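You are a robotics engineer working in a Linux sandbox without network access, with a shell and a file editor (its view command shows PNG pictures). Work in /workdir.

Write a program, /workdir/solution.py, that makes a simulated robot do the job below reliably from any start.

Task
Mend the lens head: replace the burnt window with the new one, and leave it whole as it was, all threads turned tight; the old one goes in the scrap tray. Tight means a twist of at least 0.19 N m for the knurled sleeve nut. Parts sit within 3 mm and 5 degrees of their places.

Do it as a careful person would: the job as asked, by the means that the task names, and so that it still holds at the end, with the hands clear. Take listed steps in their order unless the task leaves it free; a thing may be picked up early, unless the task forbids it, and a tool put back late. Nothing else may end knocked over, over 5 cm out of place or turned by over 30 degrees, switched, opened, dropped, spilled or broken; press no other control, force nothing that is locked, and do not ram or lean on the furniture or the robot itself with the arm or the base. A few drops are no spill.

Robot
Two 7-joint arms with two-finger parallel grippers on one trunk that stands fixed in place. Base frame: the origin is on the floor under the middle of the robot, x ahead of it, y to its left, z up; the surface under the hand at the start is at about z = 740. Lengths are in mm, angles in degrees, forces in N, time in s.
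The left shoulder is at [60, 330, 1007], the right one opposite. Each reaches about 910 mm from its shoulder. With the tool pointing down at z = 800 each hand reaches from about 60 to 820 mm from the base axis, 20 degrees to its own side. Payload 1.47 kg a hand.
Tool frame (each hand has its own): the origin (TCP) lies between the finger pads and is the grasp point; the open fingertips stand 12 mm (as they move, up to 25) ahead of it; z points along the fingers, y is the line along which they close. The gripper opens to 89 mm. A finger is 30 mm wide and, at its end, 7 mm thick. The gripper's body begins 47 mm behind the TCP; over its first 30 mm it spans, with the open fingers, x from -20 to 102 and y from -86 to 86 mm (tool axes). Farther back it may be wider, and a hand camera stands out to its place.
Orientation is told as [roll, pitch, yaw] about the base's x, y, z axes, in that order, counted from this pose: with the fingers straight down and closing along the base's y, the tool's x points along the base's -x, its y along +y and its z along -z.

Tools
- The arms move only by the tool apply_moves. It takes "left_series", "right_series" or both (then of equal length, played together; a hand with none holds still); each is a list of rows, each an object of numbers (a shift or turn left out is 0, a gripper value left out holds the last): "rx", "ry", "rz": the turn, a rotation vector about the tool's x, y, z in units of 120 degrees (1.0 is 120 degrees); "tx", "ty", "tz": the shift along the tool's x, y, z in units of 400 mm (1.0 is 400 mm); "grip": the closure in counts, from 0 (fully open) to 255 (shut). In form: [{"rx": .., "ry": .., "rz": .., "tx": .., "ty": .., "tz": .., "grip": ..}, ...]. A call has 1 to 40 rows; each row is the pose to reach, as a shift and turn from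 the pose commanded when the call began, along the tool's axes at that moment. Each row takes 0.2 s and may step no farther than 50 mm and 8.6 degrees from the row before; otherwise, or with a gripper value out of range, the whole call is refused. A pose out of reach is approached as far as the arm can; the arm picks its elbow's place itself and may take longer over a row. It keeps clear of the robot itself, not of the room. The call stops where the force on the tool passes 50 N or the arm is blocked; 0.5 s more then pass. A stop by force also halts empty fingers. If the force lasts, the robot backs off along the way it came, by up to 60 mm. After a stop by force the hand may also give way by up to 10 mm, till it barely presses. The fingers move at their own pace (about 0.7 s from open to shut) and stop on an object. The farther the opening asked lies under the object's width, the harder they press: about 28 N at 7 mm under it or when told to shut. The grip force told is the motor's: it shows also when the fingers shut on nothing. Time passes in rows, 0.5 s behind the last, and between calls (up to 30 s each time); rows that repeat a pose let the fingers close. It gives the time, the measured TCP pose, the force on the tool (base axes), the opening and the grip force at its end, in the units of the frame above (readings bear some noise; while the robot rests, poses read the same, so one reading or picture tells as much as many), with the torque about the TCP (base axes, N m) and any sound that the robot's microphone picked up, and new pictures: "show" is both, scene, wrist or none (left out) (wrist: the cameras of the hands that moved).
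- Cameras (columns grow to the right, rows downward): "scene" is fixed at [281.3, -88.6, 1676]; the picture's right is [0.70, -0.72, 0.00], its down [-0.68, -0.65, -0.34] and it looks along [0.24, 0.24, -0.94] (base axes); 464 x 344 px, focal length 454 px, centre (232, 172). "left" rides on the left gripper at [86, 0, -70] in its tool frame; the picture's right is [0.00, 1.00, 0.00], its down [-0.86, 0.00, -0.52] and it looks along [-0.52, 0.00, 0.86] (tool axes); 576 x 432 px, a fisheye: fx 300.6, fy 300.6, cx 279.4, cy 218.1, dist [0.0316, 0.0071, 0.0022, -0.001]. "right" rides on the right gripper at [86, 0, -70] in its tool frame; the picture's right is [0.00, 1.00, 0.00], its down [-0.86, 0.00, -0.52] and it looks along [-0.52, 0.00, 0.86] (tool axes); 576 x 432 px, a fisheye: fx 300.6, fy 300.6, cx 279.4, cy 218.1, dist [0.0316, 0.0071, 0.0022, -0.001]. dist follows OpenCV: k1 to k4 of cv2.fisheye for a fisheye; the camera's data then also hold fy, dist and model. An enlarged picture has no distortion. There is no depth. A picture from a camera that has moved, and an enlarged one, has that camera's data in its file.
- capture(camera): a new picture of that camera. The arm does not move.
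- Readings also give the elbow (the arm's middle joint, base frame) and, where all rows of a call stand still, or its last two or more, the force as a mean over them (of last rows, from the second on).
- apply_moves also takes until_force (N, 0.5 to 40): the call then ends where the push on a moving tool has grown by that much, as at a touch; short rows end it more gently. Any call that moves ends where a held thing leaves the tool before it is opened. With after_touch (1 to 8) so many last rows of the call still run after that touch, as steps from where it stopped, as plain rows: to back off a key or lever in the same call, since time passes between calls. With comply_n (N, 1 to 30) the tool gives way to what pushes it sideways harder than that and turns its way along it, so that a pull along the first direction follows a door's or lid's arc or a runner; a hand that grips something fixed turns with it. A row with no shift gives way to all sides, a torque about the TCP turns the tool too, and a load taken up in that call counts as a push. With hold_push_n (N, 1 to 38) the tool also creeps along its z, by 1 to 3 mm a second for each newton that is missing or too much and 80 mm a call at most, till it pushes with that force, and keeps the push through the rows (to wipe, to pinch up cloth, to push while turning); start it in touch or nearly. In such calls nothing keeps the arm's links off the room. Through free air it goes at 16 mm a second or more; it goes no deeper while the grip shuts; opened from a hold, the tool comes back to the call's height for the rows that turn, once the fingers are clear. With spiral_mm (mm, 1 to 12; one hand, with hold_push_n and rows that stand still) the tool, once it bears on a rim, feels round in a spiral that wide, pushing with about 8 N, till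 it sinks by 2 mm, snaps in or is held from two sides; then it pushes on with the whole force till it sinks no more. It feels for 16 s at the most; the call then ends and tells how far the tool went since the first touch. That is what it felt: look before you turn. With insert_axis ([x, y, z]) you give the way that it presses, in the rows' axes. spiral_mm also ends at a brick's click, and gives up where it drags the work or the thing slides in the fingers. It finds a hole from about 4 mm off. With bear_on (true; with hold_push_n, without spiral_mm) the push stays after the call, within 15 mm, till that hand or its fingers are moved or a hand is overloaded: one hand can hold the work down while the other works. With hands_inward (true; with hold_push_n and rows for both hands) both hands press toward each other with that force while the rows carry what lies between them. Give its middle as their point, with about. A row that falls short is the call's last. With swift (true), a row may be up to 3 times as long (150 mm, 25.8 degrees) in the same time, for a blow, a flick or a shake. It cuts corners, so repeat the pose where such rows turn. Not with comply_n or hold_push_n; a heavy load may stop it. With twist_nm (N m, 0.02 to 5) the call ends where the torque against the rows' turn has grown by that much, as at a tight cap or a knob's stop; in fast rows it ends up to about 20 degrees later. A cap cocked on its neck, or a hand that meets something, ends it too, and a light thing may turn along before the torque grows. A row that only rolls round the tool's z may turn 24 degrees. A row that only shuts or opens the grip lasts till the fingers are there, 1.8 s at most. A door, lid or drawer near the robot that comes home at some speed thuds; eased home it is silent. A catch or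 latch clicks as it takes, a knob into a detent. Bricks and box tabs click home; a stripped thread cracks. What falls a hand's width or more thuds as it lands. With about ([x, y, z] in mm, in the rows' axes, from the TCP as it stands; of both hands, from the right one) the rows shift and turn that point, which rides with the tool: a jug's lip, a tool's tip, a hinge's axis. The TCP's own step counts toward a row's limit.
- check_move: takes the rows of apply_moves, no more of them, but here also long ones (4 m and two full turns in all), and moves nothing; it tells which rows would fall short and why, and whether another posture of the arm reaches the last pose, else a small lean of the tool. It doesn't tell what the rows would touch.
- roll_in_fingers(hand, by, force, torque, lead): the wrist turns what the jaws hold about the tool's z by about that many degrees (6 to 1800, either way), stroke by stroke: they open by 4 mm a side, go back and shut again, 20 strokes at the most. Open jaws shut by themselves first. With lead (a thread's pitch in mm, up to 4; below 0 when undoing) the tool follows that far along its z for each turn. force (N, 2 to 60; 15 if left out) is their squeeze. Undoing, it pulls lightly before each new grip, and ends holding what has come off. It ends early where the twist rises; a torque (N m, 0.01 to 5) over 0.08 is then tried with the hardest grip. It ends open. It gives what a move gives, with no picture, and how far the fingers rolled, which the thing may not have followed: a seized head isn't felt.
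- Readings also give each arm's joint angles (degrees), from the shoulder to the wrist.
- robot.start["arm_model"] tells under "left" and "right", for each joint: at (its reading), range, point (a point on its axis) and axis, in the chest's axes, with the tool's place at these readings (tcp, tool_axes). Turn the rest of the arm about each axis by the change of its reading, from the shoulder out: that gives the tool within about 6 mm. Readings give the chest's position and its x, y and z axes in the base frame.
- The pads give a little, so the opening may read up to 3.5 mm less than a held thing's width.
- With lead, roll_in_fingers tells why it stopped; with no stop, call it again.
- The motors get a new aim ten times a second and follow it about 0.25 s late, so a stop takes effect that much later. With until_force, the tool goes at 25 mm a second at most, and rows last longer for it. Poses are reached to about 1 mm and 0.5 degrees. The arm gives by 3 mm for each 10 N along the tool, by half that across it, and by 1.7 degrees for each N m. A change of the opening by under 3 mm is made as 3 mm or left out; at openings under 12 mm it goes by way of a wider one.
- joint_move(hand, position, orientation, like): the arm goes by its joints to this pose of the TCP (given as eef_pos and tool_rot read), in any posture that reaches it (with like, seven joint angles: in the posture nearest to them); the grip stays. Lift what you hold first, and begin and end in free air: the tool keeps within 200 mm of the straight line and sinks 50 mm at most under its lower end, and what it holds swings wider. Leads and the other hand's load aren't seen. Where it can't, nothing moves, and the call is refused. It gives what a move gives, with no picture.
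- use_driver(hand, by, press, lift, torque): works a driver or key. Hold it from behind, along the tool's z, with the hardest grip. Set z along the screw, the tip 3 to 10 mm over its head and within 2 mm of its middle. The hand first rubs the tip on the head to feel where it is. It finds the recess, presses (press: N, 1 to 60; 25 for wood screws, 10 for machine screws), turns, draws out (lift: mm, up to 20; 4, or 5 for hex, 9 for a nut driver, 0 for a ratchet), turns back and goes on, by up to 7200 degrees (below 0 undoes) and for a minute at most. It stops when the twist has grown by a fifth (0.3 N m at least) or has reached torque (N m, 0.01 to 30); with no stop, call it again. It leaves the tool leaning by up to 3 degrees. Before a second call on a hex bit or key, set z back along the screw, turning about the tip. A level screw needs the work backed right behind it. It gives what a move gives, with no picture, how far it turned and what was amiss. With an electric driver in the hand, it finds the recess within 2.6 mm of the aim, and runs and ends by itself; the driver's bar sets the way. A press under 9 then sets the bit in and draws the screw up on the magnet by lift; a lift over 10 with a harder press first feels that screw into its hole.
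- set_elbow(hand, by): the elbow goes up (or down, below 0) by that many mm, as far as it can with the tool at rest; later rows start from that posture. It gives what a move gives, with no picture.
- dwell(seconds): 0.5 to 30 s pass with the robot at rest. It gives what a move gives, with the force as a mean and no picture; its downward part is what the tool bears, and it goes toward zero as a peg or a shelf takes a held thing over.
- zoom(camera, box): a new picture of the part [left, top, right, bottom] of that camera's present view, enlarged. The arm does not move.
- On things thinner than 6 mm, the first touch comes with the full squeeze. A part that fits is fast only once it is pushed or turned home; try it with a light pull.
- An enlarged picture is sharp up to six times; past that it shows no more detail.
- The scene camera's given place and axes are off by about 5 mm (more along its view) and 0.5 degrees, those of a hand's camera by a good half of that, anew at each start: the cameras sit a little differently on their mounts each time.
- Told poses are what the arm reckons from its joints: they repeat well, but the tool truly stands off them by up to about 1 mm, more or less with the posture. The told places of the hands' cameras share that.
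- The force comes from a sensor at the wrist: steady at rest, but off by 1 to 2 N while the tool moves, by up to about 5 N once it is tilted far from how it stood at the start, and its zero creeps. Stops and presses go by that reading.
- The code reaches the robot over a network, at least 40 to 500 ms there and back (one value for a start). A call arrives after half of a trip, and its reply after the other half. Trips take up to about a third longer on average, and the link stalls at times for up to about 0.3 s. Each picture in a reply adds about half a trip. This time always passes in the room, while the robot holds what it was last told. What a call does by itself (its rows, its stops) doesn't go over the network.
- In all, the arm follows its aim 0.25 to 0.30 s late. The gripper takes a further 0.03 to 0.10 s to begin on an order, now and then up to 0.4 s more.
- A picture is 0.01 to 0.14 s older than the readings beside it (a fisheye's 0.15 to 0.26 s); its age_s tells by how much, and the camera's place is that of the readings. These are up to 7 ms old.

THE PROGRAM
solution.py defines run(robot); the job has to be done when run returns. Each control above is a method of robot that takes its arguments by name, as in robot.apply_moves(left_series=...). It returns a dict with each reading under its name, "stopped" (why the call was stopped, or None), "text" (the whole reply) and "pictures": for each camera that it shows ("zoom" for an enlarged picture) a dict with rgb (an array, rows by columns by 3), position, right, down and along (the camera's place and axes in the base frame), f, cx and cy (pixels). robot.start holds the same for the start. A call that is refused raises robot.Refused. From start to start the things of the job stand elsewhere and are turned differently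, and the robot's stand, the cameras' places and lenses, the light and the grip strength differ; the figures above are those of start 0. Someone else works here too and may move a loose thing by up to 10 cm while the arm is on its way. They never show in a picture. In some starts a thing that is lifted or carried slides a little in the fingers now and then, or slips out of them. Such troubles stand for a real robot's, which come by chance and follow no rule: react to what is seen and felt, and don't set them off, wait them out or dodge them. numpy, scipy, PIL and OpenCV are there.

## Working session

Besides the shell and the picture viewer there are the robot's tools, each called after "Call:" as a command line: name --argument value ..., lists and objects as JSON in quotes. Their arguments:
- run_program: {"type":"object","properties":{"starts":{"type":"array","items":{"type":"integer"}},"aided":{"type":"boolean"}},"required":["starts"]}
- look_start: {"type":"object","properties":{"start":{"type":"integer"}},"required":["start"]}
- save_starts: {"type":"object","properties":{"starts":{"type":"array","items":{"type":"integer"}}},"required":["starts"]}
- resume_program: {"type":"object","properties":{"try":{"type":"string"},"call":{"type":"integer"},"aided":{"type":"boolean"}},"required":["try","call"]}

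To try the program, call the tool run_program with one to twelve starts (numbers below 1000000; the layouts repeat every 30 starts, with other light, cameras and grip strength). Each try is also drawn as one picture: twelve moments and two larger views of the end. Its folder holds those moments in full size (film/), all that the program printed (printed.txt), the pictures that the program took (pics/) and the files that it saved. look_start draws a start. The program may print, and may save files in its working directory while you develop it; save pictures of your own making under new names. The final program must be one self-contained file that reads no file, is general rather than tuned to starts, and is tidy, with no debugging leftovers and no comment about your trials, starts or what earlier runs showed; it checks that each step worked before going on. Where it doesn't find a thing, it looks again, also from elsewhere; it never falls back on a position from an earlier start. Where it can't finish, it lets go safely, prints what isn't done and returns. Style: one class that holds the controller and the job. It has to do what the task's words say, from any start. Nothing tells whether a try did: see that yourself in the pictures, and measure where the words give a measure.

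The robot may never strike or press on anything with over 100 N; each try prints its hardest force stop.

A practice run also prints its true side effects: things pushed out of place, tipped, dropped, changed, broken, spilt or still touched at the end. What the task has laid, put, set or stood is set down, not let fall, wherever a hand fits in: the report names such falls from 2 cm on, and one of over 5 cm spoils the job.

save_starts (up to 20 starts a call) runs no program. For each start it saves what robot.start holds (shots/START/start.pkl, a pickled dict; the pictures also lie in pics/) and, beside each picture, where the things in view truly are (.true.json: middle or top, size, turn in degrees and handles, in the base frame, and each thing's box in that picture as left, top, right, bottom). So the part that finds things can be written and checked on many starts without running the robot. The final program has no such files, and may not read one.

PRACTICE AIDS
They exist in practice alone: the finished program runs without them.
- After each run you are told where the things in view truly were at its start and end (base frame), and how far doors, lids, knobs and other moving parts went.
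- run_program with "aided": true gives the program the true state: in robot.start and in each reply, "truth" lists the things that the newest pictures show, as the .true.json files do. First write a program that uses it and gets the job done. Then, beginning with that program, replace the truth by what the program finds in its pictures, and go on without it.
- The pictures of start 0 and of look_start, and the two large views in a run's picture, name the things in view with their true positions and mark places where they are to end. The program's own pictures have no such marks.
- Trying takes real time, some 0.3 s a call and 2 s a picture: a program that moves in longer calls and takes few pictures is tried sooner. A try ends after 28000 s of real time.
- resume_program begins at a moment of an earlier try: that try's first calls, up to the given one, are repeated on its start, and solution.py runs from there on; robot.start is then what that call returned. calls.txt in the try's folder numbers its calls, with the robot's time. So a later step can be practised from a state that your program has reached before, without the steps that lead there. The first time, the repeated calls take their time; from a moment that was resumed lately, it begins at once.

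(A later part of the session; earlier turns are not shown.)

```bash
cd /workdir; ls -d runs/*; R=$(ls -d runs/*start2 | tail -1); cat $R/printed.txt | cut -c1-260
```

```text
runs/002_start1
runs/003_start9
runs/004_start1
runs/005_start1
runs/006_start1
runs/007_start1
runs/008_start1
runs/009_start2
runs/009_start3
runs/009_start6
  2.0 at l [349.2, 330.1, 1049.7] [-0.4, 0.0, 30.0] F [0.3, -0.3, -0.2] Tz 0.0 g 88.8 0.1 J7 -137.5  
  4.4 at r [447.0, -71.4, 1010.2] [0.1, 0.0, -0.1] F [0.1, 0.0, -0.1] Tz -0.01 g 72.0 0.1 J7 -143.4  
  6.8 at r [466.3, -68.3, 924.7] [0.1, 0.0, -0.1] F [0.2, -0.2, -0.1] Tz 0.0 g 72.0 0.0 J7 -155.1  
  8.6 at r [466.9, -69.9, 924.7] [0.1, 0.0, -0.1] F [0.2, 0.0, -0.3] Tz -0.01 g 72.0 0.0 J7 -155.2  
 10.6 spin 150 r [467.2, -70.7, 925.6] [0.0, 0.0, -150.0] F [0.4, -0.3, -0.3] Tz -0.02 g 72.0 0.1 J7 -22.7  
 13.4 spin 150 r [467.0, -69.7, 924.9] [-0.2, 0.2, 59.9] F [0.2, 0.2, -0.4] Tz -0.01 g 72.0 0.0 J7 111.8  
 15.6 at r [467.0, -70.5, 859.5] [0.1, -0.2, 60.1] F [0.2, -0.1, 0.1] Tz -0.01 g 72.0 0.1 J7 109.5  
 19.4 undo r [465.6, -69.2, 860.5] [0.2, 0.1, 0.7] F [-1.3, 1.4, 0.1] Tz 0.01 g 54.0 28.0 J7 -161.8  nut [467, -70, 842] t0
 26.5 undo r [466.0, -69.6, 862.2] [0.2, 0.1, 0.5] F [-0.8, 2.6, 0.0] Tz -0.04 g 54.0 27.8 J7 -161.8  
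 33.6 undo r [466.4, -69.5, 863.0] [0.2, 0.0, 0.7] F [-1.5, 2.5, 0.2] Tz -0.03 g 54.0 28.2 J7 -161.9  nut [467, -70, 844] t0
 40.6 undo r [466.6, -69.6, 864.6] [0.2, 0.0, 0.6] F [-0.6, 3.2, -0.1] Tz -0.04 g 54.0 27.6 J7 -161.8  
 47.7 undo r [466.8, -69.8, 865.6] [0.2, 0.1, 0.4] F [-1.2, 0.9, 0.3] Tz -0.01 g 54.0 27.4 J7 -161.9  nut [467, -70, 847] t0
 48.9 at r [466.7, -70.9, 873.1] [0.0, 0.1, -0.3] F [-0.1, -0.1, -1.6] Tz -0.01 g 54.0 27.6 J7 -160.2  nut [467, -71, 854] t0
 50.4 at r [467.2, -69.1, 935.1] [-0.3, 0.1, 0.2] F [0.0, 0.0, -1.7] Tz 0.0 g 54.0 27.2 J7 -154.0  nut [468, -70, 916] t1
 52.4 at r [361.4, -129.9, 934.6] [0.2, -0.3, 0.1] F [-0.3, 0.3, -1.6] Tz 0.0 g 54.0 27.3 J7 -126.5  nut [362, -130, 916] t0
 53.6 at r [362.2, -130.3, 805.6] [0.3, 0.1, 0.1] F [0.1, -0.2, -1.4] Tz -0.01 g 54.0 27.6 J7 -139.5  nut [363, -131, 787] t0
 55.2 at r [361.5, -130.8, 795.7] [0.2, 0.1, 0.1] F [0.1, 0.0, -1.6] Tz -0.01 g 54.0 27.8 J7 -144.0 ['stopped in row 5 (right hand): the force on the tool changed'] nut [362, -131, 778] t0
 56.2 grip 48 r [361.8, -130.4, 795.9] [-0.1, 0.1, -0.2] F [-0.1, -0.1, -0.1] Tz -0.01 g 72.3 0.1 J7 -143.6  
 57.5 at r [362.0, -130.0, 925.4] [0.1, 0.0, -0.2] F [-0.3, 0.3, -0.3] Tz 0.0 g 60.3 0.0 J7 -126.6  
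 58.9 at r [467.0, -68.8, 914.6] [-0.4, 0.0, 0.2] F [-0.1, -0.2, -0.3] Tz 0.0 g 60.3 0.0 J7 -157.7  
 61.1 at r [466.8, -70.4, 865.4] [0.0, -0.1, 0.2] F [-0.1, -0.2, -0.3] Tz -0.01 g 60.3 0.1 J7 -163.4  
 62.9 grip 255 r [466.7, -70.2, 865.4] [0.0, -0.1, 0.2] F [-0.2, 0.0, -0.1] Tz -0.01 g 40.8 28.0 J7 -163.3  
 64.2 at r [467.5, -70.6, 894.9] [0.1, -0.1, -0.3] F [0.0, 0.2, -1.5] Tz -0.01 g 40.8 28.1 J7 -159.6  nozzle [468, -71, 898] t0; air ring [468, -71, 877] t0
 67.0 at r [362.5, 0.1, 895.3] [0.1, 0.2, 0.1] F [-0.1, -0.1, -1.5] Tz 0.0 g 40.8 27.9 J7 -135.0  nozzle [363, 0, 898] t0; air ring [363, 0, 877] t0
 68.4 at r [361.3, -0.9, 787.1] [0.0, -0.1, 0.1] F [0.0, -0.2, -1.4] Tz 0.0 g 40.8 27.3 J7 -153.5  nozzle [362, -1, 790] t0; air ring [362, -1, 769] t0
 69.9 at r [362.5, 0.2, 779.1] [0.0, -0.1, 0.1] F [0.4, 0.1, -0.6] Tz -0.01 g 40.8 27.6 J7 -154.6 ['stopped in row 4 (right hand): the force on the tool changed'] nozzle [363, 0, 782] t0; air ring [363, 0, 761] t0
 70.9 grip 82 r [362.5, 0.2, 779.1] [0.0, -0.1, 0.1] F [0.1, -0.3, -0.3] Tz -0.02 g 60.3 0.2 J7 -154.6  
 72.4 at r [361.6, -0.4, 919.8] [0.2, -0.1, 0.1] F [-0.1, -0.1, -0.2] Tz -0.02 g 60.3 0.0 J7 -130.2  
 74.6 at r [521.7, -318.1, 900.9] [-0.2, 0.5, -30.3] F [0.1, 0.7, 0.0] Tz -0.02 g 60.3 0.0 J7 -132.5  
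 78.0 at l [467.9, -69.2, 931.8] [0.0, -0.2, 0.0] F [-0.2, 0.1, -0.1] Tz 0.01 g 60.0 0.1 J7 -135.5  
 79.9 at l [466.4, -71.5, 889.0] [0.1, 0.3, 0.0] F [0.3, 0.5, 0.1] Tz 0.01 g 60.0 0.1 J7 -135.3  
 81.9 at l [467.2, -69.4, 852.2] [0.1, -0.1, 0.0] F [-0.3, 0.3, 0.0] Tz 0.01 g 60.0 0.1 J7 -135.1  
 83.7 grip 255 l [467.2, -69.7, 852.5] [0.0, -0.1, 0.0] F [-0.3, 0.0, -0.1] Tz 0.01 g 40.8 27.6 J7 -135.2  
 85.3 at l [467.5, -69.5, 884.6] [0.0, -0.1, 0.0] F [-0.3, 0.1, -0.5] Tz 0.0 g 40.8 27.9 J7 -135.9  burnt window [467, -69, 867] t0
 87.9 at l [476.6, 175.0, 885.3] [-0.2, 0.2, 29.8] F [0.0, 0.4, -0.3] Tz 0.0 g 40.8 27.9 J7 -130.4  burnt window [476, 175, 868] t0
 90.1 at l [476.3, 174.8, 794.0] [0.0, 0.3, 0.0] F [-0.5, 0.3, -0.2] Tz 0.01 g 40.8 27.6 J7 -161.8  burnt window [476, 175, 776] t0
 91.8 at l [477.4, 175.6, 783.2] [-0.1, -0.2, 0.1] F [-0.2, 0.7, 0.8] Tz 0.01 g 40.8 27.9 J7 -163.3 ['stopped in row 5 (left hand): the force on the tool changed '] burnt window [477, 176, 766] t0
 92.8 grip 105 l [477.4, 175.6, 783.2] [-0.1, -0.2, 0.2] F [0.0, 0.3, -0.2] Tz 0.01 g 51.9 0.1 J7 -163.2  
 93.9 at l [476.8, 174.7, 859.3] [0.4, -0.2, 0.1] F [-0.2, 0.3, -0.9] Tz 0.0 g 51.9 0.1 J7 -159.6  
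 96.7 at l [350.9, 330.4, 1050.9] [-0.4, 0.2, 29.7] F [0.2, -0.1, -0.1] Tz 0.0 g 51.9 0.0 J7 -141.1  
 97.6 at r [522.8, -317.6, 900.3] [-0.2, -0.1, -29.8] F [-0.1, 0.0, -0.5] Tz 0.0 g 60.3 0.0 J7 -132.5  
 98.8 at r [523.0, -317.6, 829.4] [0.2, 0.2, -29.9] F [0.1, -0.1, -0.3] Tz -0.01 g 60.3 0.0 J7 -125.7  
100.7 at r [523.4, -318.2, 815.5] [0.0, -0.2, -30.2] F [0.0, 0.1, -0.3] Tz 0.0 g 60.3 0.1 J7 -123.4  
101.9 at r [522.8, -318.1, 779.5] [-0.1, 0.1, -30.2] F [0.1, -0.1, -0.5] Tz -0.01 g 60.3 0.0 J7 -119.2  
103.7 grip 255 r [522.9, -318.0, 779.6] [-0.1, 0.1, -30.2] F [0.2, -0.2, -0.5] Tz -0.01 g 40.8 27.9 J7 -119.2  
105.0 at r [522.1, -318.5, 871.3] [0.0, 0.1, -29.8] F [-0.2, -0.4, -0.7] Tz -0.01 g 40.8 27.9 J7 -130.5  new window [522, -319, 853] t0
107.0 at r [467.6, -69.6, 873.1] [0.0, 0.0, -0.1] F [0.1, -0.1, -0.6] Tz -0.01 g 40.8 27.7 J7 -124.1  new window [468, -70, 855] t0
off [  0.4  -0.4 -18.1]
108.8 at r [466.9, -70.1, 862.2] [0.0, 0.0, -0.2] F [0.0, -0.2, -0.7] Tz -0.01 g 40.8 27.7 J7 -123.9  new window [467, -71, 844] t0
111.0 at r [467.0, -69.8, 852.4] [-0.1, 0.0, 0.3] F [0.1, -0.4, -0.1] Tz -0.01 g 40.8 27.3 J7 -123.2 ['stopped in row 8 (right hand): the force on the tool changed'] new window [467, -70, 834] t0
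112.1 grip 82 r [467.0, -69.8, 852.4] [-0.1, 0.0, 0.3] F [0.1, -0.2, -0.3] Tz -0.01 g 60.0 0.0 J7 -123.2  
113.1 at r [466.7, -70.2, 897.7] [0.1, -0.3, -0.3] F [0.3, 0.0, -0.2] Tz -0.01 g 60.0 0.0 J7 -125.8  
114.8 at r [467.2, -69.7, 924.7] [0.0, -0.2, 0.2] F [0.0, 0.0, -0.8] Tz -0.02 g 60.0 0.0 J7 -128.5  
116.0 at r [362.4, -0.2, 900.7] [-0.1, 0.3, 0.0] F [0.4, -0.2, -0.2] Tz 0.0 g 60.0 0.0 J7 -116.7  
117.3 at r [363.1, 0.4, 830.3] [0.1, 0.0, 0.1] F [0.1, -0.1, -0.2] Tz -0.01 g 60.0 0.1 J7 -110.1  
119.1 at r [362.5, 0.1, 814.7] [0.0, 0.1, 0.0] F [-0.1, -0.1, -0.3] Tz -0.01 g 60.0 0.0 J7 -107.9  
120.3 at r [363.6, -0.1, 779.2] [0.0, 0.1, 0.0] F [0.1, -0.1, -0.4] Tz 0.0 g 60.0 0.1 J7 -101.5  
122.1 grip 255 r [363.6, -0.1, 779.3] [0.0, 0.1, 0.0] F [-0.1, 0.2, -0.3] Tz -0.01 g 40.8 27.9 J7 -101.5  
123.4 at r [362.4, -0.5, 885.0] [-0.1, -0.2, 0.0] F [0.0, -0.1, -1.8] Tz -0.01 g 40.8 27.5 J7 -111.3  nozzle [362, -1, 887] t0; air ring [362, -1, 866] t0
125.6 at r [466.8, -68.7, 885.8] [0.1, -0.1, 0.1] F [0.2, 0.0, -1.8] Tz -0.02 g 40.8 28.1 J7 -123.4  nozzle [466, -69, 888] t0; air ring [466, -69, 867] t0
off [ -0.8  -0.3 -17.8]
127.4 at r [466.9, -70.0, 876.0] [0.1, -0.1, 0.1] F [0.0, -0.1, -1.6] Tz 0.0 g 40.8 27.9 J7 -122.7  nozzle [466, -70, 878] t0; air ring [466, -70, 857] t0
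129.7 at r [468.5, -69.6, 865.4] [0.0, -0.1, -0.4] F [0.2, 0.0, -0.3] Tz -0.01 g 40.8 28.1 J7 -121.4 ['stopped in row 8 (right hand): the force on the tool changed'] nozzle [468, -70, 868] t0; air ring [468, -70, 847] t0
130.8 grip 82 r [468.5, -69.6, 865.4] [0.0, -0.1, -0.4] F [0.0, 0.1, -0.3] Tz 0.0 g 60.3 0.1 J7 -121.4  
132.0 at r [466.8, -69.9, 911.2] [-0.2, 0.2, 0.1] F [0.0, 0.1, -0.3] Tz 0.0 g 60.3 0.0 J7 -124.4  
133.8 at r [467.8, -70.5, 924.4] [0.2, 0.0, 0.1] F [0.2, -0.1, -0.4] Tz -0.02 g 60.3 0.1 J7 -125.1  
135.6 at r [361.6, -130.9, 924.9] [-0.1, 0.2, 0.0] F [0.2, -0.2, -0.3] Tz -0.01 g 72.3 0.2 J7 -118.6  
136.8 at r [361.5, -130.8, 860.5] [0.0, -0.2, 0.0] F [0.2, 0.1, -0.3] Tz 0.0 g 72.3 0.0 J7 -118.0  
138.6 at r [361.9, -130.6, 840.1] [0.0, -0.2, -0.1] F [0.1, 0.0, -0.2] Tz 0.0 g 72.3 0.0 J7 -118.4  
140.1 at r [362.3, -131.9, 796.1] [0.1, 0.3, -0.1] F [0.3, 0.2, -0.3] Tz -0.01 g 72.3 0.0 J7 -119.8  
141.9 grip 255 r [362.2, -131.7, 796.3] [0.3, 0.3, -0.1] F [0.4, -0.4, -0.1] Tz -0.01 g 54.0 27.3 J7 -119.8  
143.3 at r [361.3, -130.1, 939.8] [-0.2, -0.1, 0.0] F [0.0, 0.0, -1.6] Tz -0.01 g 54.0 27.9 J7 -119.0  nut [362, -131, 921] t1
144.8 at r [467.7, -69.7, 940.1] [-0.1, 0.2, -0.1] F [0.5, 0.0, -1.5] Tz 0.0 g 54.0 27.9 J7 -129.6  nut [468, -70, 921] t0
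off [ -0.7  -0.3 -19.1]
146.6 at r [467.3, -69.4, 910.9] [0.0, -0.3, 0.2] F [0.3, -0.2, -1.3] Tz -0.01 g 54.0 27.9 J7 -127.6  nut [468, -70, 892] t1
149.9 at r [467.0, -69.7, 865.3] [0.1, 0.3, 0.3] F [0.2, 0.2, 0.2] Tz -0.01 g 54.0 27.8 J7 -124.5 ['stopped in row 13 (right hand): the force on the tool change'] nut [467, -70, 846] t0
   TRUTH {'name': 'knurled sleeve nut', 'centre': [467.0, -70.0, 846.0], 'size': [54.0, 54.0, 51.0], 'yaw': -28.0, 'tilt': 0, 'foot_top_z': [821.0, 872.0]}
153.2 screw r [466.7, -69.5, 864.0] [0.1, 0.0, 59.9] F [-2.0, 0.3, 0.7] Tz 0.01 g 54.0 27.8 J7 165.0  
   TRUTH {'name': 'knurled sleeve nut', 'centre': [467.0, -70.0, 845.0], 'size': [54.0, 54.0, 51.0], 'yaw': 32.0, 'tilt': 0, 'foot_top_z': [820.0, 871.0]}
158.3 back r [468.1, -69.7, 863.8] [0.2, 0.3, 0.1] F [0.8, 0.2, 0.0] Tz 0.0 g 54.0 27.1 J7 -105.6  
161.6 screw r [467.5, -68.7, 862.1] [0.2, -0.3, 59.7] F [0.9, 2.7, -0.2] Tz 0.01 g 54.0 27.9 J7 165.5  nut [467, -70, 844] t0
   TRUTH {'name': 'knurled sleeve nut', 'centre': [467.0, -70.0, 844.0], 'size': [54.0, 54.0, 51.0], 'yaw': 92.0, 'tilt': 0, 'foot_top_z': [818.0, 869.0]}
166.8 back r [467.1, -69.6, 862.6] [-0.2, 0.3, 0.2] F [0.1, -0.4, 2.5] Tz -0.02 g 54.0 27.8 J7 -105.4  
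170.4 screw r [467.2, -69.3, 861.1] [0.2, -0.1, 60.1] F [-1.4, 0.5, 0.9] Tz 0.02 g 54.0 27.4 J7 165.2  
   TRUTH {'name': 'knurled sleeve nut', 'centre': [467.0, -70.0, 843.0], 'size': [54.0, 54.0, 51.0], 'yaw': 152.0, 'tilt': 0, 'foot_top_z': [817.0, 868.0]}
175.4 back r [467.7, -69.6, 860.7] [0.3, 0.3, 0.3] F [0.3, 0.3, -0.1] Tz -0.01 g 54.0 27.3 J7 -105.5  
178.9 screw r [467.5, -68.6, 859.6] [0.0, -0.2, 59.8] F [0.2, 2.6, -0.3] Tz 0.04 g 54.0 28.5 J7 165.8  nut [467, -70, 841] t0
   TRUTH {'name': 'knurled sleeve nut', 'centre': [467.0, -70.0, 841.0], 'size': [54.0, 54.0, 51.0], 'yaw': -148.0, 'tilt': 0, 'foot_top_z': [816.0, 867.0]}
183.9 back r [467.9, -69.4, 860.0] [0.1, 0.3, 0.2] F [0.3, 0.0, -0.2] Tz 0.0 g 54.0 28.2 J7 -105.3  
186.8 screw r [468.0, -70.7, 858.9] [0.2, -0.2, 128.8] F [1.7, -1.8, -0.1] Tz -0.15 g 52.8 25.9 J7 104.0 ['stopped in row 12 (right hand): the torque grew by the amoun'] 
   TRUTH {'name': 'knurled sleeve nut', 'centre': [467.0, -70.0, 841.0], 'size': [54.0, 54.0, 51.0], 'yaw': -10.0, 'tilt': 0, 'foot_top_z': [815.0, 866.0]}
187.6 spin 4 r [467.0, -69.5, 858.8] [0.0, -0.2, 125.3] F [0.6, -2.0, 0.3] Tz -0.03 g 52.5 23.1 J7 107.3  
188.5 spin 4 r [466.9, -69.4, 858.8] [0.0, -0.1, 122.0] F [1.8, -3.4, -0.1] Tz 0.19 g 52.5 22.8 J7 110.4  
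189.4 spin 4 r [466.9, -69.3, 858.8] [0.2, -0.2, 117.8] F [1.1, -3.2, 0.3] Tz 0.24 g 51.9 23.2 J7 114.1  
190.3 spin 4 r [466.8, -69.1, 858.8] [0.1, 0.0, 113.9] F [2.1, -3.2, -0.1] Tz 0.28 g 51.9 23.2 J7 117.1  
191.1 spin 4 r [466.9, -69.1, 858.7] [0.0, -0.2, 110.2] F [0.3, -1.4, 0.2] Tz 0.33 g 51.9 23.6 J7 120.2  
192.0 spin 4 r [466.9, -69.1, 858.7] [0.0, -0.2, 106.2] F [0.8, -0.8, -0.1] Tz 0.32 g 51.9 23.9 J7 123.8  
193.6 spin 4 r [466.6, -68.3, 858.7] [0.0, -0.3, 102.5] F [1.9, 1.9, -0.4] Tz 0.59 g 52.8 24.6 J7 127.3  
   TRUTH {'name': 'knurled sleeve nut', 'centre': [467.0, -70.0, 840.0], 'size': [54.0, 54.0, 51.0], 'yaw': -30.0, 'tilt': 0, 'foot_top_z': [815.0, 866.0]}
194.9 grip 48 r [466.4, -69.4, 858.5] [0.0, -0.3, 101.5] F [0.4, -0.2, -0.1] Tz -0.01 g 72.3 0.1 J7 128.0  
195.9 spin 0 r [466.9, -69.7, 888.5] [0.1, -0.3, 101.5] F [0.2, 0.0, -0.3] Tz 0.0 g 72.3 0.1 J7 125.1  
196.7 spin 0 r [466.9, -70.8, 927.6] [0.1, -0.3, 101.4] F [0.3, -0.6, -0.6] Tz 0.0 g 72.3 0.0 J7 120.3  
   TRUTH {'name': 'new window', 'centre': [468.0, -70.0, 834.0], 'size': [41.0, 41.0, 19.0], 'yaw': 91.0, 'tilt': 0, 'foot_top_z': [825.0, 844.0]}
   TRUTH {'name': 'copper nozzle', 'centre': [468.0, -70.0, 868.0], 'size': [41.0, 41.0, 36.0], 'yaw': -91.0, 'tilt': 0, 'foot_top_z': [850.0, 886.0]}
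   TRUTH {'name': 'knurled sleeve nut', 'centre': [467.0, -70.0, 840.0], 'size': [54.0, 54.0, 51.0], 'yaw': -30.0, 'tilt': 0, 'foot_top_z': [815.0, 866.0]}
   TRUTH {'name': 'air ring', 'centre': [468.0, -70.0, 847.0], 'size': [41.0, 41.0, 18.0], 'yaw': -91.0, 'tilt': 0, 'foot_top_z': [838.0, 856.0]}
   TRUTH {'name': 'burnt window', 'centre': [477.0, 176.0, 765.0], 'size': [41.0, 41.0, 19.0], 'yaw': -90.0, 'tilt': 0, 'foot_top_z': [756.0, 775.0]}
```

Call:
run_program --starts '[0,1,4,5,7,8,9,30,31,32,33,34]' --aided true

```text
start 0: the program ran to its end; ended at 159 s after 109 calls; force stops 0; side effects: none; picture: runs/010_start0/film.png
truly, at the start (base frame, mm): new window middle [574.0, -103.0, 761.0], turned -99.0 degrees; copper nozzle middle [517.0, 30.0, 868.0], turned -90.0 degrees; knurled sleeve nut middle [517.0, 30.0, 840.0], turned -90.0 degrees; scrap tray top [527.0, 275.0, 756.0], turned -90.0 degrees; lens head middle [517.0, 30.0, 791.0], turned -90.0 degrees; teal kit board middle [482.0, 30.0, 746.0], turned -90.0 degrees; scrap tray middle [527.0, 275.0, 766.0], turned -90.0 degrees
truly, at the end (base frame, mm): new window middle [517.0, 30.0, 834.0], turned -73.0 degrees; air ring middle [517.0, 30.0, 847.0], turned -90.0 degrees; copper nozzle middle [517.0, 30.0, 868.0], turned -90.0 degrees; knurled sleeve nut middle [409.0, -85.0, 779.0], turned -4.0 degrees; burnt window middle [528.0, 276.0, 765.0], turned -90.0 degrees; scrap tray top [527.0, 275.0, 756.0], turned -90.0 degrees; lens head middle [517.0, 30.0, 791.0], turned -90.0 degrees; teal kit board middle [482.0, 30.0, 746.0], turned -90.0 degrees; scrap tray middle [527.0, 275.0, 766.0], turned -90.0 degrees; lens head leaflet middle [808.0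, 2.0, 873.0], turned -98.0 degrees
 -28.9, 924.7] [-0.2, 0.0, 0.2] F [-0.3, -0.7, -0.1] Tz 0.0 g 72.5 0.0 J7 -143.0  
148.8 at r [413.1, -28.9, 859.9] [0.1, 0.1, -0.2] F [-0.3, 0.0, 0.4] Tz 0.0 g 72.5 0.0 J7 -153.1  
151.0 at r [413.6, -29.6, 840.5] [-0.2, -0.3, -0.2] F [-0.4, -0.3, 0.1] Tz 0.0 g 72.5 0.2 J7 -155.0  
152.6 at r [412.7, -28.7, 796.1] [0.1, 0.2, 0.3] F [-0.7, -0.2, 0.4] Tz -0.01 g 72.5 0.1 J7 -161.7  
154.8 grip 255 r [412.8, -29.0, 796.2] [0.2, 0.1, 0.3] F [-0.9, -0.4, 0.3] Tz 0.0 g 53.9 27.9 J7 -161.8  
156.5 at r [413.2, -28.5, 940.6] [-0.2, -0.2, -0.1] F [-0.7, 0.2, -0.1] Tz -0.01 g 0.9 3.5 J7 -140.5 ['stopped in row 4 (right hand): the held thing left the tool;'] nut [409, -85, 779] t90
158.1 at r [516.8, 30.1, 939.3] [-0.1, -0.1, -0.1] F [-0.6, -0.1, 0.4] Tz 0.0 g 0.0 21.5 J7 -158.8  
LOST
   TRUTH {'name': 'new window', 'centre': [517.0, 30.0, 834.0], 'size': [41.0, 41.0, 19.0], 'yaw': -73.0, 'tilt': 0, 'foot_top_z': [825.0, 844.0]}
   TRUTH {'name': 'copper nozzle', 'centre': [517.0, 30.0, 868.0], 'size': [41.0, 41.0, 36.0], 'yaw': -90.0, 'tilt': 0, 'foot_top_z': [850.0, 886.0]}
   TRUTH {'name': 'knurled sleeve nut', 'centre': [409.0, -85.0, 779.0], 'size': [54.0, 54.0, 51.0], 'yaw': -4.0, 'tilt': 90, 'foot_top_z': [744.0, 814.0]}
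   TRUTH {'name': 'lens head', 'centre': [517.0, 30.0, 791.0], 'size': [130.0, 100.0, 79.0], 'yaw': -90.0, 'tilt': 0, 'foot_top_z': [752.0, 831.0]}
   TRUTH {'name': 'teal kit board', 'centre': [482.0, 30.0, 746.0], 'size': [640.0, 235.0, 12.0], 'yaw': -90.0, 'tilt': 0, 'foot_top_z': [740.0, 752.0]}
   TRUTH {'name': 'scrap tray', 'centre': [527.0, 275.0, 766.0], 'size': [110.0, 100.0, 28.0], 'yaw': -90.0, 'tilt': 0, 'foot_top_z': [752.0, 780.0]}
   TRUTH {'name': 'lens head leaflet', 'centre': [808.0, 2.0, 873.0], 'size': [420.0, 193.0, 265.0], 'yaw': -98.0, 'tilt': 0, 'foot_top_z': [740.0, 1005.0]}
   TRUTH {'name': 'air ring', 'centre': [517.0, 30.0, 847.0], 'size': [41.0, 41.0, 18.0], 'yaw': -90.0, 'tilt': 0, 'foot_top_z': [838.0, 856.0]}
   TRUTH {'name': 'burnt window', 'centre': [528.0, 276.0, 765.0], 'size': [41.0, 41.0, 19.0], 'yaw': -90.0, 'tilt': 0, 'foot_top_z': [756.0, 775.0]}
   TRUTH {'name': 'blue t-shirt', 'centre': [693.0, -471.0, 786.0], 'corners': [[576.0, -517.0, 750.0], [779.0, -559.0, 808.0], [795.0, -376.0, 755.0], [599.0, -391.0, 745.0]], 'top_z': 881.0, 'own_corners': [[736.0, -373.0, 742.0], [718.0, -405.0, 741.0], [654.0, -374.0, 771.0], [668.0, -375.0, 744.0]], 'lies_open': 0.12, 'neck': [672.0, -529.0, 819.0]}

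start 1: the program ran to its end; ended at 178 s after 131 calls; force stops 0; side effects: none; picture: runs/010_start1/film.png
truly, at the start (base frame, mm): new window middle [482.0, -236.0, 761.0], turned 150.0 degrees; copper nozzle middle [467.0, 30.0, 868.0], turned -90.0 degrees; knurled sleeve nut middle [467.0, 30.0, 840.0], turned -90.0 degrees; scrap tray top [477.0, 275.0, 756.0], turned -90.0 degrees; scrap tray middle [477.0, 275.0, 766.0], turned -90.0 degrees; lens head middle [467.0, 30.0, 791.0], turned -90.0 degrees; teal kit board middle [432.0, 30.0, 746.0], turned -90.0 degrees
truly, at the end (base frame, mm): air ring middle [467.0, 31.0, 847.0], turned -90.0 degrees; copper nozzle middle [467.0, 31.0, 868.0], turned -90.0 degrees; knurled sleeve nut middle [467.0, 30.0, 840.0], turned -30.0 degrees; burnt window middle [477.0, 274.0, 765.0], turned -89.0 degrees; scrap tray top [477.0, 275.0, 756.0], turned -90.0 degrees; lens head middle [467.0, 30.0, 791.0], turned -90.0 degrees; teal kit board middle [432.0, 30.0, 746.0], turned -90.0 degrees; scrap tray middle [477.0, 275.0, 766.0], turned -90.0 degrees; lens head leaflet middle [756.0, 63.0, 873.0], turned -86.0 degrees
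', 'centre': [467.0, 30.0, 841.0], 'size': [54.0, 54.0, 51.0], 'yaw': -150.0, 'tilt': 0, 'foot_top_z': [816.0, 867.0]}
167.2 back r [466.9, 30.5, 859.5] [0.0, -0.2, -0.1] F [-0.1, -0.1, 0.0] Tz -0.03 g 54.0 27.4 J7 -136.9  
170.0 screw r [466.6, 31.2, 858.9] [-0.3, -0.1, 131.2] F [-1.8, 0.8, 0.4] Tz -0.15 g 53.2 25.9 J7 80.6 ['stopped in row 12 (right hand): the torque grew by the amoun'] 
   TRUTH {'name': 'knurled sleeve nut', 'centre': [467.0, 30.0, 841.0], 'size': [54.0, 54.0, 51.0], 'yaw': -9.0, 'tilt': 0, 'foot_top_z': [815.0, 866.0]}
170.8 spin 4 r [466.7, 31.2, 858.9] [-0.4, -0.1, 128.3] F [-1.2, 2.3, -0.2] Tz 0.18 g 53.2 25.4 J7 83.4  
171.5 spin 4 r [466.7, 31.2, 858.9] [-0.4, -0.1, 124.3] F [-1.0, 2.3, -0.1] Tz 0.24 g 53.2 25.7 J7 87.1  
172.3 spin 4 r [466.8, 31.3, 858.9] [-0.3, -0.1, 120.3] F [-1.2, 2.0, -0.1] Tz 0.3 g 53.2 25.5 J7 90.9  
173.1 spin 4 r [467.0, 31.2, 858.9] [-0.3, -0.3, 116.2] F [-1.4, 2.1, 0.1] Tz 0.08 g 52.8 25.6 J7 94.7  
173.8 spin 4 r [467.6, 29.6, 858.7] [-0.3, 0.0, 111.9] F [-0.7, -0.4, 0.0] Tz 0.32 g 52.0 23.0 J7 98.8  
174.6 spin 4 r [467.6, 29.6, 858.7] [-0.3, 0.0, 108.4] F [0.8, -2.8, -0.1] Tz 0.32 g 52.0 23.2 J7 102.1  
175.3 spin 4 r [467.4, 29.8, 858.7] [-0.3, 0.0, 104.6] F [1.0, -2.5, -0.2] Tz 0.5 g 52.0 23.5 J7 105.8  
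   TRUTH {'name': 'knurled sleeve nut', 'centre': [467.0, 30.0, 840.0], 'size': [54.0, 54.0, 51.0], 'yaw': -30.0, 'tilt': 0, 'foot_top_z': [815.0, 866.0]}
176.3 grip 48 r [466.9, 30.9, 858.9] [-0.3, 0.0, 103.6] F [0.2, -0.2, -0.2] Tz 0.0 g 71.6 0.0 J7 106.8  
177.1 spin 0 r [466.9, 30.3, 887.7] [-0.3, 0.0, 103.6] F [0.0, 0.0, -0.4] Tz 0.0 g 71.6 0.1 J7 108.2  
177.8 spin 0 r [467.0, 30.3, 929.1] [-0.4, -0.1, 103.7] F [-0.7, 0.4, 0.1] Tz 0.0 g 71.6 0.1 J7 109.8  
   TRUTH {'name': 'new window', 'centre': [467.0, 30.0, 834.0], 'size': [41.0, 41.0, 19.0], 'yaw': -180.0, 'tilt': 0, 'foot_top_z': [825.0, 844.0]}
   TRUTH {'name': 'copper nozzle', 'centre': [467.0, 31.0, 868.0], 'size': [41.0, 41.0, 36.0], 'yaw': -90.0, 'tilt': 0, 'foot_top_z': [850.0, 886.0]}
   TRUTH {'name': 'knurled sleeve nut', 'centre': [467.0, 30.0, 840.0], 'size': [54.0, 54.0, 51.0], 'yaw': -30.0, 'tilt': 0, 'foot_top_z': [815.0, 866.0]}
   TRUTH {'name': 'air ring', 'centre': [467.0, 31.0, 847.0], 'size': [41.0, 41.0, 18.0], 'yaw': -90.0, 'tilt': 0, 'foot_top_z': [838.0, 856.0]}
   TRUTH {'name': 'burnt window', 'centre': [477.0, 274.0, 765.0], 'size': [41.0, 41.0, 19.0], 'yaw': -89.0, 'tilt': 0, 'foot_top_z': [756.0, 775.0]}

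start 4: the program ran to its end; ended at 192 s after 131 calls; force stops 0; side effects: none; picture: runs/010_start4/film.png
truly, at the start (base frame, mm): new window middle [412.0, -224.0, 761.0], turned 103.0 degrees; copper nozzle middle [467.0, 30.0, 868.0], turned -90.0 degrees; knurled sleeve nut middle [467.0, 30.0, 840.0], turned -90.0 degrees; scrap tray top [477.0, 275.0, 756.0], turned -90.0 degrees; lens head middle [467.0, 30.0, 791.0], turned -90.0 degrees; teal kit board middle [432.0, 30.0, 746.0], turned -90.0 degrees; scrap tray middle [477.0, 275.0, 766.0], turned -90.0 degrees
truly, at the end (base frame, mm): air ring middle [468.0, 30.0, 847.0], turned -90.0 degrees; copper nozzle middle [468.0, 30.0, 868.0], turned -90.0 degrees; knurled sleeve nut middle [467.0, 30.0, 840.0], turned -31.0 degrees; burnt window middle [478.0, 274.0, 765.0], turned -89.0 degrees; scrap tray top [477.0, 275.0, 756.0], turned -90.0 degrees; lens head middle [467.0, 30.0, 791.0], turned -90.0 degrees; teal kit board middle [432.0, 30.0, 746.0], turned -90.0 degrees; lens head leaflet middle [712.0, 5.0, 873.0], turned -103.0 degrees; scrap tray middle [477.0, 275.0, 766.0], turned -90.0 degrees
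'centre': [467.0, 30.0, 841.0], 'size': [54.0, 54.0, 51.0], 'yaw': -150.0, 'tilt': 0, 'foot_top_z': [816.0, 867.0]}
179.4 back r [467.2, 29.3, 859.4] [0.2, -0.1, 0.1] F [-0.3, 0.0, -0.9] Tz 0.01 g 54.0 27.7 J7 -141.1  
182.3 screw r [466.7, 30.2, 858.6] [0.0, -0.2, 130.1] F [-2.6, -0.2, 0.3] Tz -0.13 g 53.2 26.1 J7 74.3 ['stopped in row 12 (right hand): the torque grew by the amoun'] 
   TRUTH {'name': 'knurled sleeve nut', 'centre': [467.0, 30.0, 841.0], 'size': [54.0, 54.0, 51.0], 'yaw': -10.0, 'tilt': 0, 'foot_top_z': [815.0, 866.0]}
183.2 spin 4 r [467.4, 29.2, 858.6] [0.0, -0.3, 126.4] F [-1.3, -0.2, -0.3] Tz -0.03 g 52.9 24.2 J7 77.5  
184.1 spin 4 r [467.1, 29.5, 858.6] [0.0, -0.3, 122.7] F [-0.8, -0.1, -0.2] Tz 0.16 g 52.1 23.9 J7 81.1  
184.9 spin 4 r [467.1, 29.5, 858.6] [0.0, -0.3, 118.6] F [-0.9, 0.3, -0.3] Tz 0.23 g 52.1 22.7 J7 84.9  
185.8 spin 4 r [467.1, 29.5, 858.6] [0.0, -0.3, 114.9] F [-0.7, 0.2, 0.0] Tz 0.25 g 52.1 23.2 J7 88.3  
186.7 spin 4 r [467.1, 29.5, 858.6] [0.0, -0.3, 111.1] F [-0.1, -0.8, -0.4] Tz 0.32 g 52.1 23.5 J7 91.8  
187.5 spin 4 r [467.1, 29.6, 858.6] [0.0, -0.3, 106.8] F [-0.6, -0.4, -0.5] Tz 0.33 g 52.1 22.8 J7 95.8  
188.4 spin 4 r [467.1, 29.6, 858.7] [0.0, -0.3, 103.3] F [-0.1, 0.3, -0.3] Tz 0.54 g 52.1 22.7 J7 99.1  
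   TRUTH {'name': 'knurled sleeve nut', 'centre': [467.0, 30.0, 840.0], 'size': [54.0, 54.0, 51.0], 'yaw': -31.0, 'tilt': 0, 'foot_top_z': [815.0, 866.0]}
189.5 grip 48 r [467.6, 29.0, 858.7] [0.0, -0.2, 102.3] F [-0.5, 0.1, -0.4] Tz 0.01 g 71.6 0.0 J7 99.9  
190.5 spin 0 r [467.7, 29.1, 888.8] [0.0, -0.3, 102.3] F [-0.2, -0.2, -0.6] Tz 0.01 g 71.6 0.0 J7 101.8  
191.4 spin 0 r [467.0, 29.3, 929.2] [0.1, -0.2, 102.3] F [-0.5, 0.3, -0.5] Tz 0.01 g 71.6 0.0 J7 104.1  
   TRUTH {'name': 'new window', 'centre': [467.0, 30.0, 834.0], 'size': [41.0, 41.0, 19.0], 'yaw': 133.0, 'tilt': 0, 'foot_top_z': [825.0, 844.0]}
   TRUTH {'name': 'copper nozzle', 'centre': [468.0, 30.0, 868.0], 'size': [41.0, 41.0, 36.0], 'yaw': -90.0, 'tilt': 0, 'foot_top_z': [850.0, 886.0]}
   TRUTH {'name': 'knurled sleeve nut', 'centre': [467.0, 30.0, 840.0], 'size': [54.0, 54.0, 51.0], 'yaw': -31.0, 'tilt': 0, 'foot_top_z': [815.0, 866.0]}
   TRUTH {'name': 'air ring', 'centre': [468.0, 30.0, 847.0], 'size': [41.0, 41.0, 18.0], 'yaw': -90.0, 'tilt': 0, 'foot_top_z': [838.0, 856.0]}
   TRUTH {'name': 'burnt window', 'centre': [478.0, 274.0, 765.0], 'size': [41.0, 41.0, 19.0], 'yaw': -89.0, 'tilt': 0, 'foot_top_z': [756.0, 775.0]}

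start 5: the program ran to its end; ended at 116 s after 73 calls; force stops 0; side effects: none; picture: runs/010_start5/film.png
truly, at the start (base frame, mm): new window middle [373.0, -126.0, 761.0], turned -142.0 degrees; copper nozzle middle [417.0, 30.0, 868.0], turned -90.0 degrees; knurled sleeve nut middle [417.0, 30.0, 840.0], turned -90.0 degrees; scrap tray top [427.0, 275.0, 756.0], turned -90.0 degrees; lens head middle [417.0, 30.0, 791.0], turned -90.0 degrees; teal kit board middle [382.0, 30.0, 746.0], turned -90.0 degrees; scrap tray middle [427.0, 275.0, 766.0], turned -90.0 degrees; lens head leaflet middle [654.0, 32.0, 873.0], turned -100.0 degrees
truly, at the end (base frame, mm): new window middle [370.0, -141.0, 761.0], turned -136.0 degrees; air ring middle [313.0, 100.0, 761.0], turned -90.0 degrees; copper nozzle middle [313.0, 100.0, 782.0], turned -90.0 degrees; knurled sleeve nut middle [312.0, -30.0, 777.0], turned -28.0 degrees; burnt window middle [428.0, 275.0, 765.0], turned -90.0 degrees; scrap tray top [427.0, 275.0, 756.0], turned -90.0 degrees; lens head middle [417.0, 30.0, 791.0], turned -90.0 degrees; teal kit board middle [382.0, 30.0, 746.0], turned -90.0 degrees; lens head leaflet middle [654.0, 32.0, 873.0], turned -100.0 degrees; scrap tray middle [427.0, 275.0, 766.0], turned -90.0 degrees
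[0.2, -0.2, -29.9] F [0.1, -0.1, 0.0] Tz 0.0 g 60.5 0.0 J7 -117.6  
105.3 at r [372.5, -126.4, 830.0] [-0.2, 0.2, -29.9] F [0.1, 0.0, 0.1] Tz 0.0 g 60.5 0.0 J7 -117.6  
107.7 at r [373.6, -126.5, 815.1] [0.0, -0.1, -30.4] F [0.2, -0.2, 0.2] Tz 0.0 g 60.5 0.1 J7 -116.6  
109.1 at r [372.5, -125.2, 779.1] [0.1, -0.1, -29.9] F [0.3, -0.1, 0.0] Tz 0.01 g 60.5 0.1 J7 -116.3  
111.0 grip 255 r [372.4, -125.3, 779.1] [-0.2, 0.2, -29.8] F [0.1, -0.2, 0.4] Tz 0.0 g 40.3 27.9 J7 -116.8  
112.5 at r [372.6, -126.1, 872.9] [0.3, 0.0, -29.8] F [0.2, 0.0, 0.2] Tz 0.0 g 10.4 2.7 J7 -118.0 ['stopped in row 3 (right hand): the held thing left the tool;'] new window [370, -141, 761] t0
114.3 at r [416.8, 30.4, 872.3] [-0.2, 0.2, 0.1] F [0.2, -0.3, 0.0] Tz 0.0 g 0.0 21.6 J7 -132.5  
LOST
   TRUTH {'name': 'new window', 'centre': [370.0, -141.0, 761.0], 'size': [41.0, 41.0, 19.0], 'yaw': -136.0, 'tilt': 0, 'foot_top_z': [752.0, 771.0]}
   TRUTH {'name': 'copper nozzle', 'centre': [313.0, 100.0, 782.0], 'size': [41.0, 41.0, 36.0], 'yaw': -90.0, 'tilt': 0, 'foot_top_z': [764.0, 800.0]}
   TRUTH {'name': 'knurled sleeve nut', 'centre': [312.0, -30.0, 777.0], 'size': [54.0, 54.0, 51.0], 'yaw': -28.0, 'tilt': 0, 'foot_top_z': [752.0, 803.0]}
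   TRUTH {'name': 'lens head', 'centre': [417.0, 30.0, 791.0], 'size': [130.0, 100.0, 79.0], 'yaw': -90.0, 'tilt': 0, 'foot_top_z': [752.0, 831.0]}
   TRUTH {'name': 'teal kit board', 'centre': [382.0, 30.0, 746.0], 'size': [640.0, 235.0, 12.0], 'yaw': -90.0, 'tilt': 0, 'foot_top_z': [740.0, 752.0]}
   TRUTH {'name': 'scrap tray', 'centre': [427.0, 275.0, 766.0], 'size': [110.0, 100.0, 28.0], 'yaw': -90.0, 'tilt': 0, 'foot_top_z': [752.0, 780.0]}
   TRUTH {'name': 'lens head leaflet', 'centre': [654.0, 32.0, 873.0], 'size': [420.0, 193.0, 265.0], 'yaw': -100.0, 'tilt': 0, 'foot_top_z': [740.0, 1005.0]}
   TRUTH {'name': 'air ring', 'centre': [313.0, 100.0, 761.0], 'size': [41.0, 41.0, 18.0], 'yaw': -90.0, 'tilt': 0, 'foot_top_z': [752.0, 770.0]}
   TRUTH {'name': 'burnt window', 'centre': [428.0, 275.0, 765.0], 'size': [41.0, 41.0, 19.0], 'yaw': -90.0, 'tilt': 0, 'foot_top_z': [756.0, 775.0]}
   TRUTH {'name': 'blue t-shirt', 'centre': [593.0, -471.0, 786.0], 'corners': [[476.0, -517.0, 750.0], [679.0, -559.0, 808.0], [695.0, -376.0, 755.0], [499.0, -391.0, 745.0]], 'top_z': 881.0, 'own_corners': [[636.0, -373.0, 742.0], [618.0, -405.0, 741.0], [554.0, -374.0, 771.0], [568.0, -375.0, 744.0]], 'lies_open': 0.12, 'neck': [572.0, -529.0, 819.0]}

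start 7: the program ran to its end; ended at 140 s after 73 calls; force stops 3, the hardest at 50 N; side effects: none; picture: runs/010_start7/film.png
truly, at the start (base frame, mm): new window middle [530.0, -222.0, 761.0], turned -99.0 degrees; copper nozzle middle [517.0, -120.0, 868.0], turned -90.0 degrees; knurled sleeve nut middle [517.0, -120.0, 840.0], turned -90.0 degrees; scrap tray top [527.0, 125.0, 756.0], turned -90.0 degrees; scrap tray middle [527.0, 125.0, 766.0], turned -90.0 degrees; lens head middle [517.0, -120.0, 791.0], turned -90.0 degrees; teal kit board middle [482.0, -120.0, 746.0], turned -90.0 degrees
truly, at the end (base frame, mm): new window middle [533.0, -216.0, 761.0], turned -103.0 degrees; air ring middle [412.0, -50.0, 761.0], turned -90.0 degrees; copper nozzle middle [412.0, -50.0, 782.0], turned -90.0 degrees; knurled sleeve nut middle [413.0, -180.0, 777.0], turned -29.0 degrees; burnt window middle [517.0, -119.0, 834.0], turned -91.0 degrees; scrap tray top [527.0, 125.0, 756.0], turned -90.0 degrees; lens head middle [517.0, -120.0, 791.0], turned -90.0 degrees; teal kit board middle [482.0, -120.0, 746.0], turned -90.0 degrees; scrap tray middle [527.0, 125.0, 766.0], turned -90.0 degrees; lens head leaflet middle [794.0, -64.0, 873.0], turned -105.0 degrees
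 0.0, -30.0] F [0.0, 0.8, 0.0] Tz -0.01 g 60.5 0.1 J7 -94.1 ['stops so far: 2, the hardest at 50 N'] 
132.6 at r [532.3, -217.6, 785.8] [1.0, 0.0, -29.8] F [1.1, 3.9, 10.9] Tz -0.08 g 63.2 4.1 J7 -92.8 ['stops so far: 2, the hardest at 50 N'] 
134.1 grip 255 r [533.6, -216.5, 790.5] [1.2, -0.3, -29.6] F [0.4, 0.6, 1.3] Tz -0.01 g 29.2 0.0 J7 -92.9 ['stops so far: 3, the hardest at 50 N', 'stopped in row 1 (right hand): the force on the tool passed '] new window [534, -216, 762] t1
135.6 at r [530.3, -222.9, 871.3] [0.3, 0.1, -30.2] F [0.1, 0.1, -0.1] Tz 0.0 g 29.5 0.0 J7 -96.2 ['stops so far: 3, the hardest at 50 N'] 
137.6 at r [516.4, -119.4, 872.7] [-0.1, 0.1, 0.2] F [0.0, 0.3, -0.1] Tz -0.01 g 29.5 0.0 J7 -114.8 ['stops so far: 3, the hardest at 50 N'] 
LOST
   TRUTH {'name': 'new window', 'centre': [533.0, -216.0, 761.0], 'size': [41.0, 41.0, 19.0], 'yaw': -103.0, 'tilt': 0, 'foot_top_z': [752.0, 771.0]}
   TRUTH {'name': 'copper nozzle', 'centre': [412.0, -50.0, 782.0], 'size': [41.0, 41.0, 36.0], 'yaw': -90.0, 'tilt': 0, 'foot_top_z': [764.0, 800.0]}
   TRUTH {'name': 'knurled sleeve nut', 'centre': [413.0, -180.0, 777.0], 'size': [54.0, 54.0, 51.0], 'yaw': -29.0, 'tilt': 0, 'foot_top_z': [752.0, 803.0]}
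   TRUTH {'name': 'scrap tray', 'centre': [527.0, 125.0, 766.0], 'size': [110.0, 100.0, 28.0], 'yaw': -90.0, 'tilt': 0, 'foot_top_z': [752.0, 780.0]}
   TRUTH {'name': 'lens head', 'centre': [517.0, -120.0, 791.0], 'size': [130.0, 100.0, 79.0], 'yaw': -90.0, 'tilt': 0, 'foot_top_z': [752.0, 831.0]}
   TRUTH {'name': 'teal kit board', 'centre': [482.0, -120.0, 746.0], 'size': [640.0, 235.0, 12.0], 'yaw': -90.0, 'tilt': 0, 'foot_top_z': [740.0, 752.0]}
   TRUTH {'name': 'lens head leaflet', 'centre': [794.0, -64.0, 873.0], 'size': [420.0, 193.0, 265.0], 'yaw': -105.0, 'tilt': 0, 'foot_top_z': [740.0, 1005.0]}
   TRUTH {'name': 'air ring', 'centre': [412.0, -50.0, 761.0], 'size': [41.0, 41.0, 18.0], 'yaw': -90.0, 'tilt': 0, 'foot_top_z': [752.0, 770.0]}
   TRUTH {'name': 'burnt window', 'centre': [517.0, -119.0, 834.0], 'size': [41.0, 41.0, 19.0], 'yaw': -91.0, 'tilt': 0, 'foot_top_z': [825.0, 844.0]}
   TRUTH {'name': 'blue t-shirt', 'centre': [694.0, -621.0, 786.0], 'corners': [[576.0, -667.0, 750.0], [779.0, -709.0, 808.0], [795.0, -526.0, 755.0], [599.0, -541.0, 745.0]], 'top_z': 881.0, 'own_corners': [[736.0, -523.0, 742.0], [718.0, -555.0, 741.0], [654.0, -524.0, 771.0], [668.0, -525.0, 744.0]], 'lies_open': 0.12, 'neck': [672.0, -679.0, 819.0]}

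start 8: the program ran to its end; ended at 211 s after 132 calls; force stops 0; side effects: none; picture: runs/010_start8/film.png
truly, at the start (base frame, mm): new window middle [468.0, -295.0, 761.0], turned 48.0 degrees; copper nozzle middle [517.0, -70.0, 868.0], turned -90.0 degrees; knurled sleeve nut middle [517.0, -70.0, 840.0], turned -90.0 degrees; scrap tray top [527.0, 175.0, 756.0], turned -90.0 degrees; scrap tray middle [527.0, 175.0, 766.0], turned -90.0 degrees; lens head middle [517.0, -70.0, 791.0], turned -90.0 degrees; teal kit board middle [482.0, -70.0, 746.0], turned -90.0 degrees
truly, at the end (base frame, mm): air ring middle [517.0, -70.0, 847.0], turned -90.0 degrees; copper nozzle middle [517.0, -70.0, 868.0], turned -90.0 degrees; knurled sleeve nut middle [516.0, -70.0, 840.0], turned -32.0 degrees; burnt window middle [528.0, 174.0, 765.0], turned -90.0 degrees; scrap tray top [527.0, 175.0, 756.0], turned -90.0 degrees; lens head middle [516.0, -70.0, 791.0], turned -90.0 degrees; teal kit board middle [482.0, -70.0, 746.0], turned -90.0 degrees; lens head leaflet middle [781.0, -126.0, 873.0], turned -104.0 degrees; scrap tray middle [527.0, 175.0, 766.0], turned -90.0 degrees
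]}
195.7 back r [516.4, -70.0, 859.7] [-0.1, 0.1, 0.1] F [0.5, -0.1, 0.2] Tz -0.02 g 54.1 25.6 J7 -110.1  
198.7 screw r [516.6, -70.5, 858.8] [0.1, -0.1, 132.8] F [1.8, 0.4, 1.2] Tz -0.12 g 53.6 25.2 J7 101.5 ['stopped in row 12 (right hand): the torque grew by the amoun'] 
   TRUTH {'name': 'knurled sleeve nut', 'centre': [516.0, -70.0, 841.0], 'size': [54.0, 54.0, 51.0], 'yaw': -9.0, 'tilt': 0, 'foot_top_z': [815.0, 866.0]}
199.7 spin 4 r [516.7, -70.7, 858.8] [0.0, 0.0, 129.7] F [-1.3, -2.7, 1.9] Tz 0.13 g 53.1 24.4 J7 104.4  
200.6 spin 4 r [516.9, -70.9, 858.8] [0.1, 0.0, 125.8] F [0.5, -1.6, 0.8] Tz 0.16 g 53.1 24.2 J7 107.9  
201.6 spin 4 r [516.7, -71.2, 858.8] [0.1, 0.0, 121.4] F [0.8, -2.4, 0.9] Tz 0.04 g 52.8 24.0 J7 111.8  
202.6 spin 4 r [516.1, -69.8, 858.9] [0.3, 0.0, 117.7] F [-2.2, -1.4, 0.7] Tz 0.08 g 52.5 22.2 J7 115.3  
203.7 spin 4 r [516.2, -70.0, 859.0] [0.1, 0.0, 113.8] F [-0.4, 0.6, 0.3] Tz 0.25 g 52.0 21.5 J7 118.9  
204.6 spin 4 r [516.3, -70.1, 859.0] [0.1, -0.1, 110.2] F [-0.6, 1.9, 0.0] Tz 0.32 g 52.0 22.1 J7 122.1  
205.6 spin 4 r [516.3, -70.2, 859.0] [0.1, -0.1, 106.1] F [-0.7, 1.8, 0.0] Tz 0.33 g 52.0 21.8 J7 125.7  
206.5 spin 4 r [516.6, -70.3, 858.8] [0.1, -0.2, 102.4] F [-1.3, 1.2, 0.2] Tz 0.57 g 52.5 21.7 J7 129.0  
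   TRUTH {'name': 'knurled sleeve nut', 'centre': [516.0, -70.0, 840.0], 'size': [54.0, 54.0, 51.0], 'yaw': -32.0, 'tilt': 0, 'foot_top_z': [815.0, 866.0]}
207.6 grip 48 r [517.2, -71.1, 859.0] [0.1, -0.2, 101.3] F [0.6, -0.4, 0.1] Tz -0.01 g 72.0 0.0 J7 129.9  
208.8 spin 0 r [516.8, -70.3, 888.9] [0.0, -0.2, 101.3] F [0.8, -0.3, 0.2] Tz 0.0 g 72.0 0.1 J7 128.3  
209.8 spin 0 r [516.9, -71.6, 928.5] [0.0, -0.2, 101.3] F [0.8, -0.3, -0.3] Tz -0.01 g 72.0 0.0 J7 125.2  
   TRUTH {'name': 'new window', 'centre': [516.0, -70.0, 834.0], 'size': [41.0, 41.0, 19.0], 'yaw': 75.0, 'tilt': 0, 'foot_top_z': [825.0, 844.0]}
   TRUTH {'name': 'copper nozzle', 'centre': [517.0, -70.0, 868.0], 'size': [41.0, 41.0, 36.0], 'yaw': -90.0, 'tilt': 0, 'foot_top_z': [850.0, 886.0]}
   TRUTH {'name': 'knurled sleeve nut', 'centre': [516.0, -70.0, 840.0], 'size': [54.0, 54.0, 51.0], 'yaw': -32.0, 'tilt': 0, 'foot_top_z': [815.0, 866.0]}
   TRUTH {'name': 'air ring', 'centre': [517.0, -70.0, 847.0], 'size': [41.0, 41.0, 18.0], 'yaw': -90.0, 'tilt': 0, 'foot_top_z': [838.0, 856.0]}
   TRUTH {'name': 'burnt window', 'centre': [528.0, 174.0, 765.0], 'size': [41.0, 41.0, 19.0], 'yaw': -90.0, 'tilt': 0, 'foot_top_z': [756.0, 775.0]}

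start 9: the program ran to its end; ended at 210 s after 129 calls; force stops 0; side effects: none; picture: runs/010_start9/film.png
truly, at the start (base frame, mm): new window middle [508.0, -240.0, 761.0], turned -125.0 degrees; copper nozzle middle [567.0, -20.0, 868.0], turned -90.0 degrees; knurled sleeve nut middle [567.0, -20.0, 840.0], turned -90.0 degrees; scrap tray top [577.0, 225.0, 756.0], turned -90.0 degrees; scrap tray middle [577.0, 225.0, 766.0], turned -90.0 degrees; lens head middle [567.0, -20.0, 791.0], turned -90.0 degrees; teal kit board middle [532.0, -20.0, 746.0], turned -90.0 degrees
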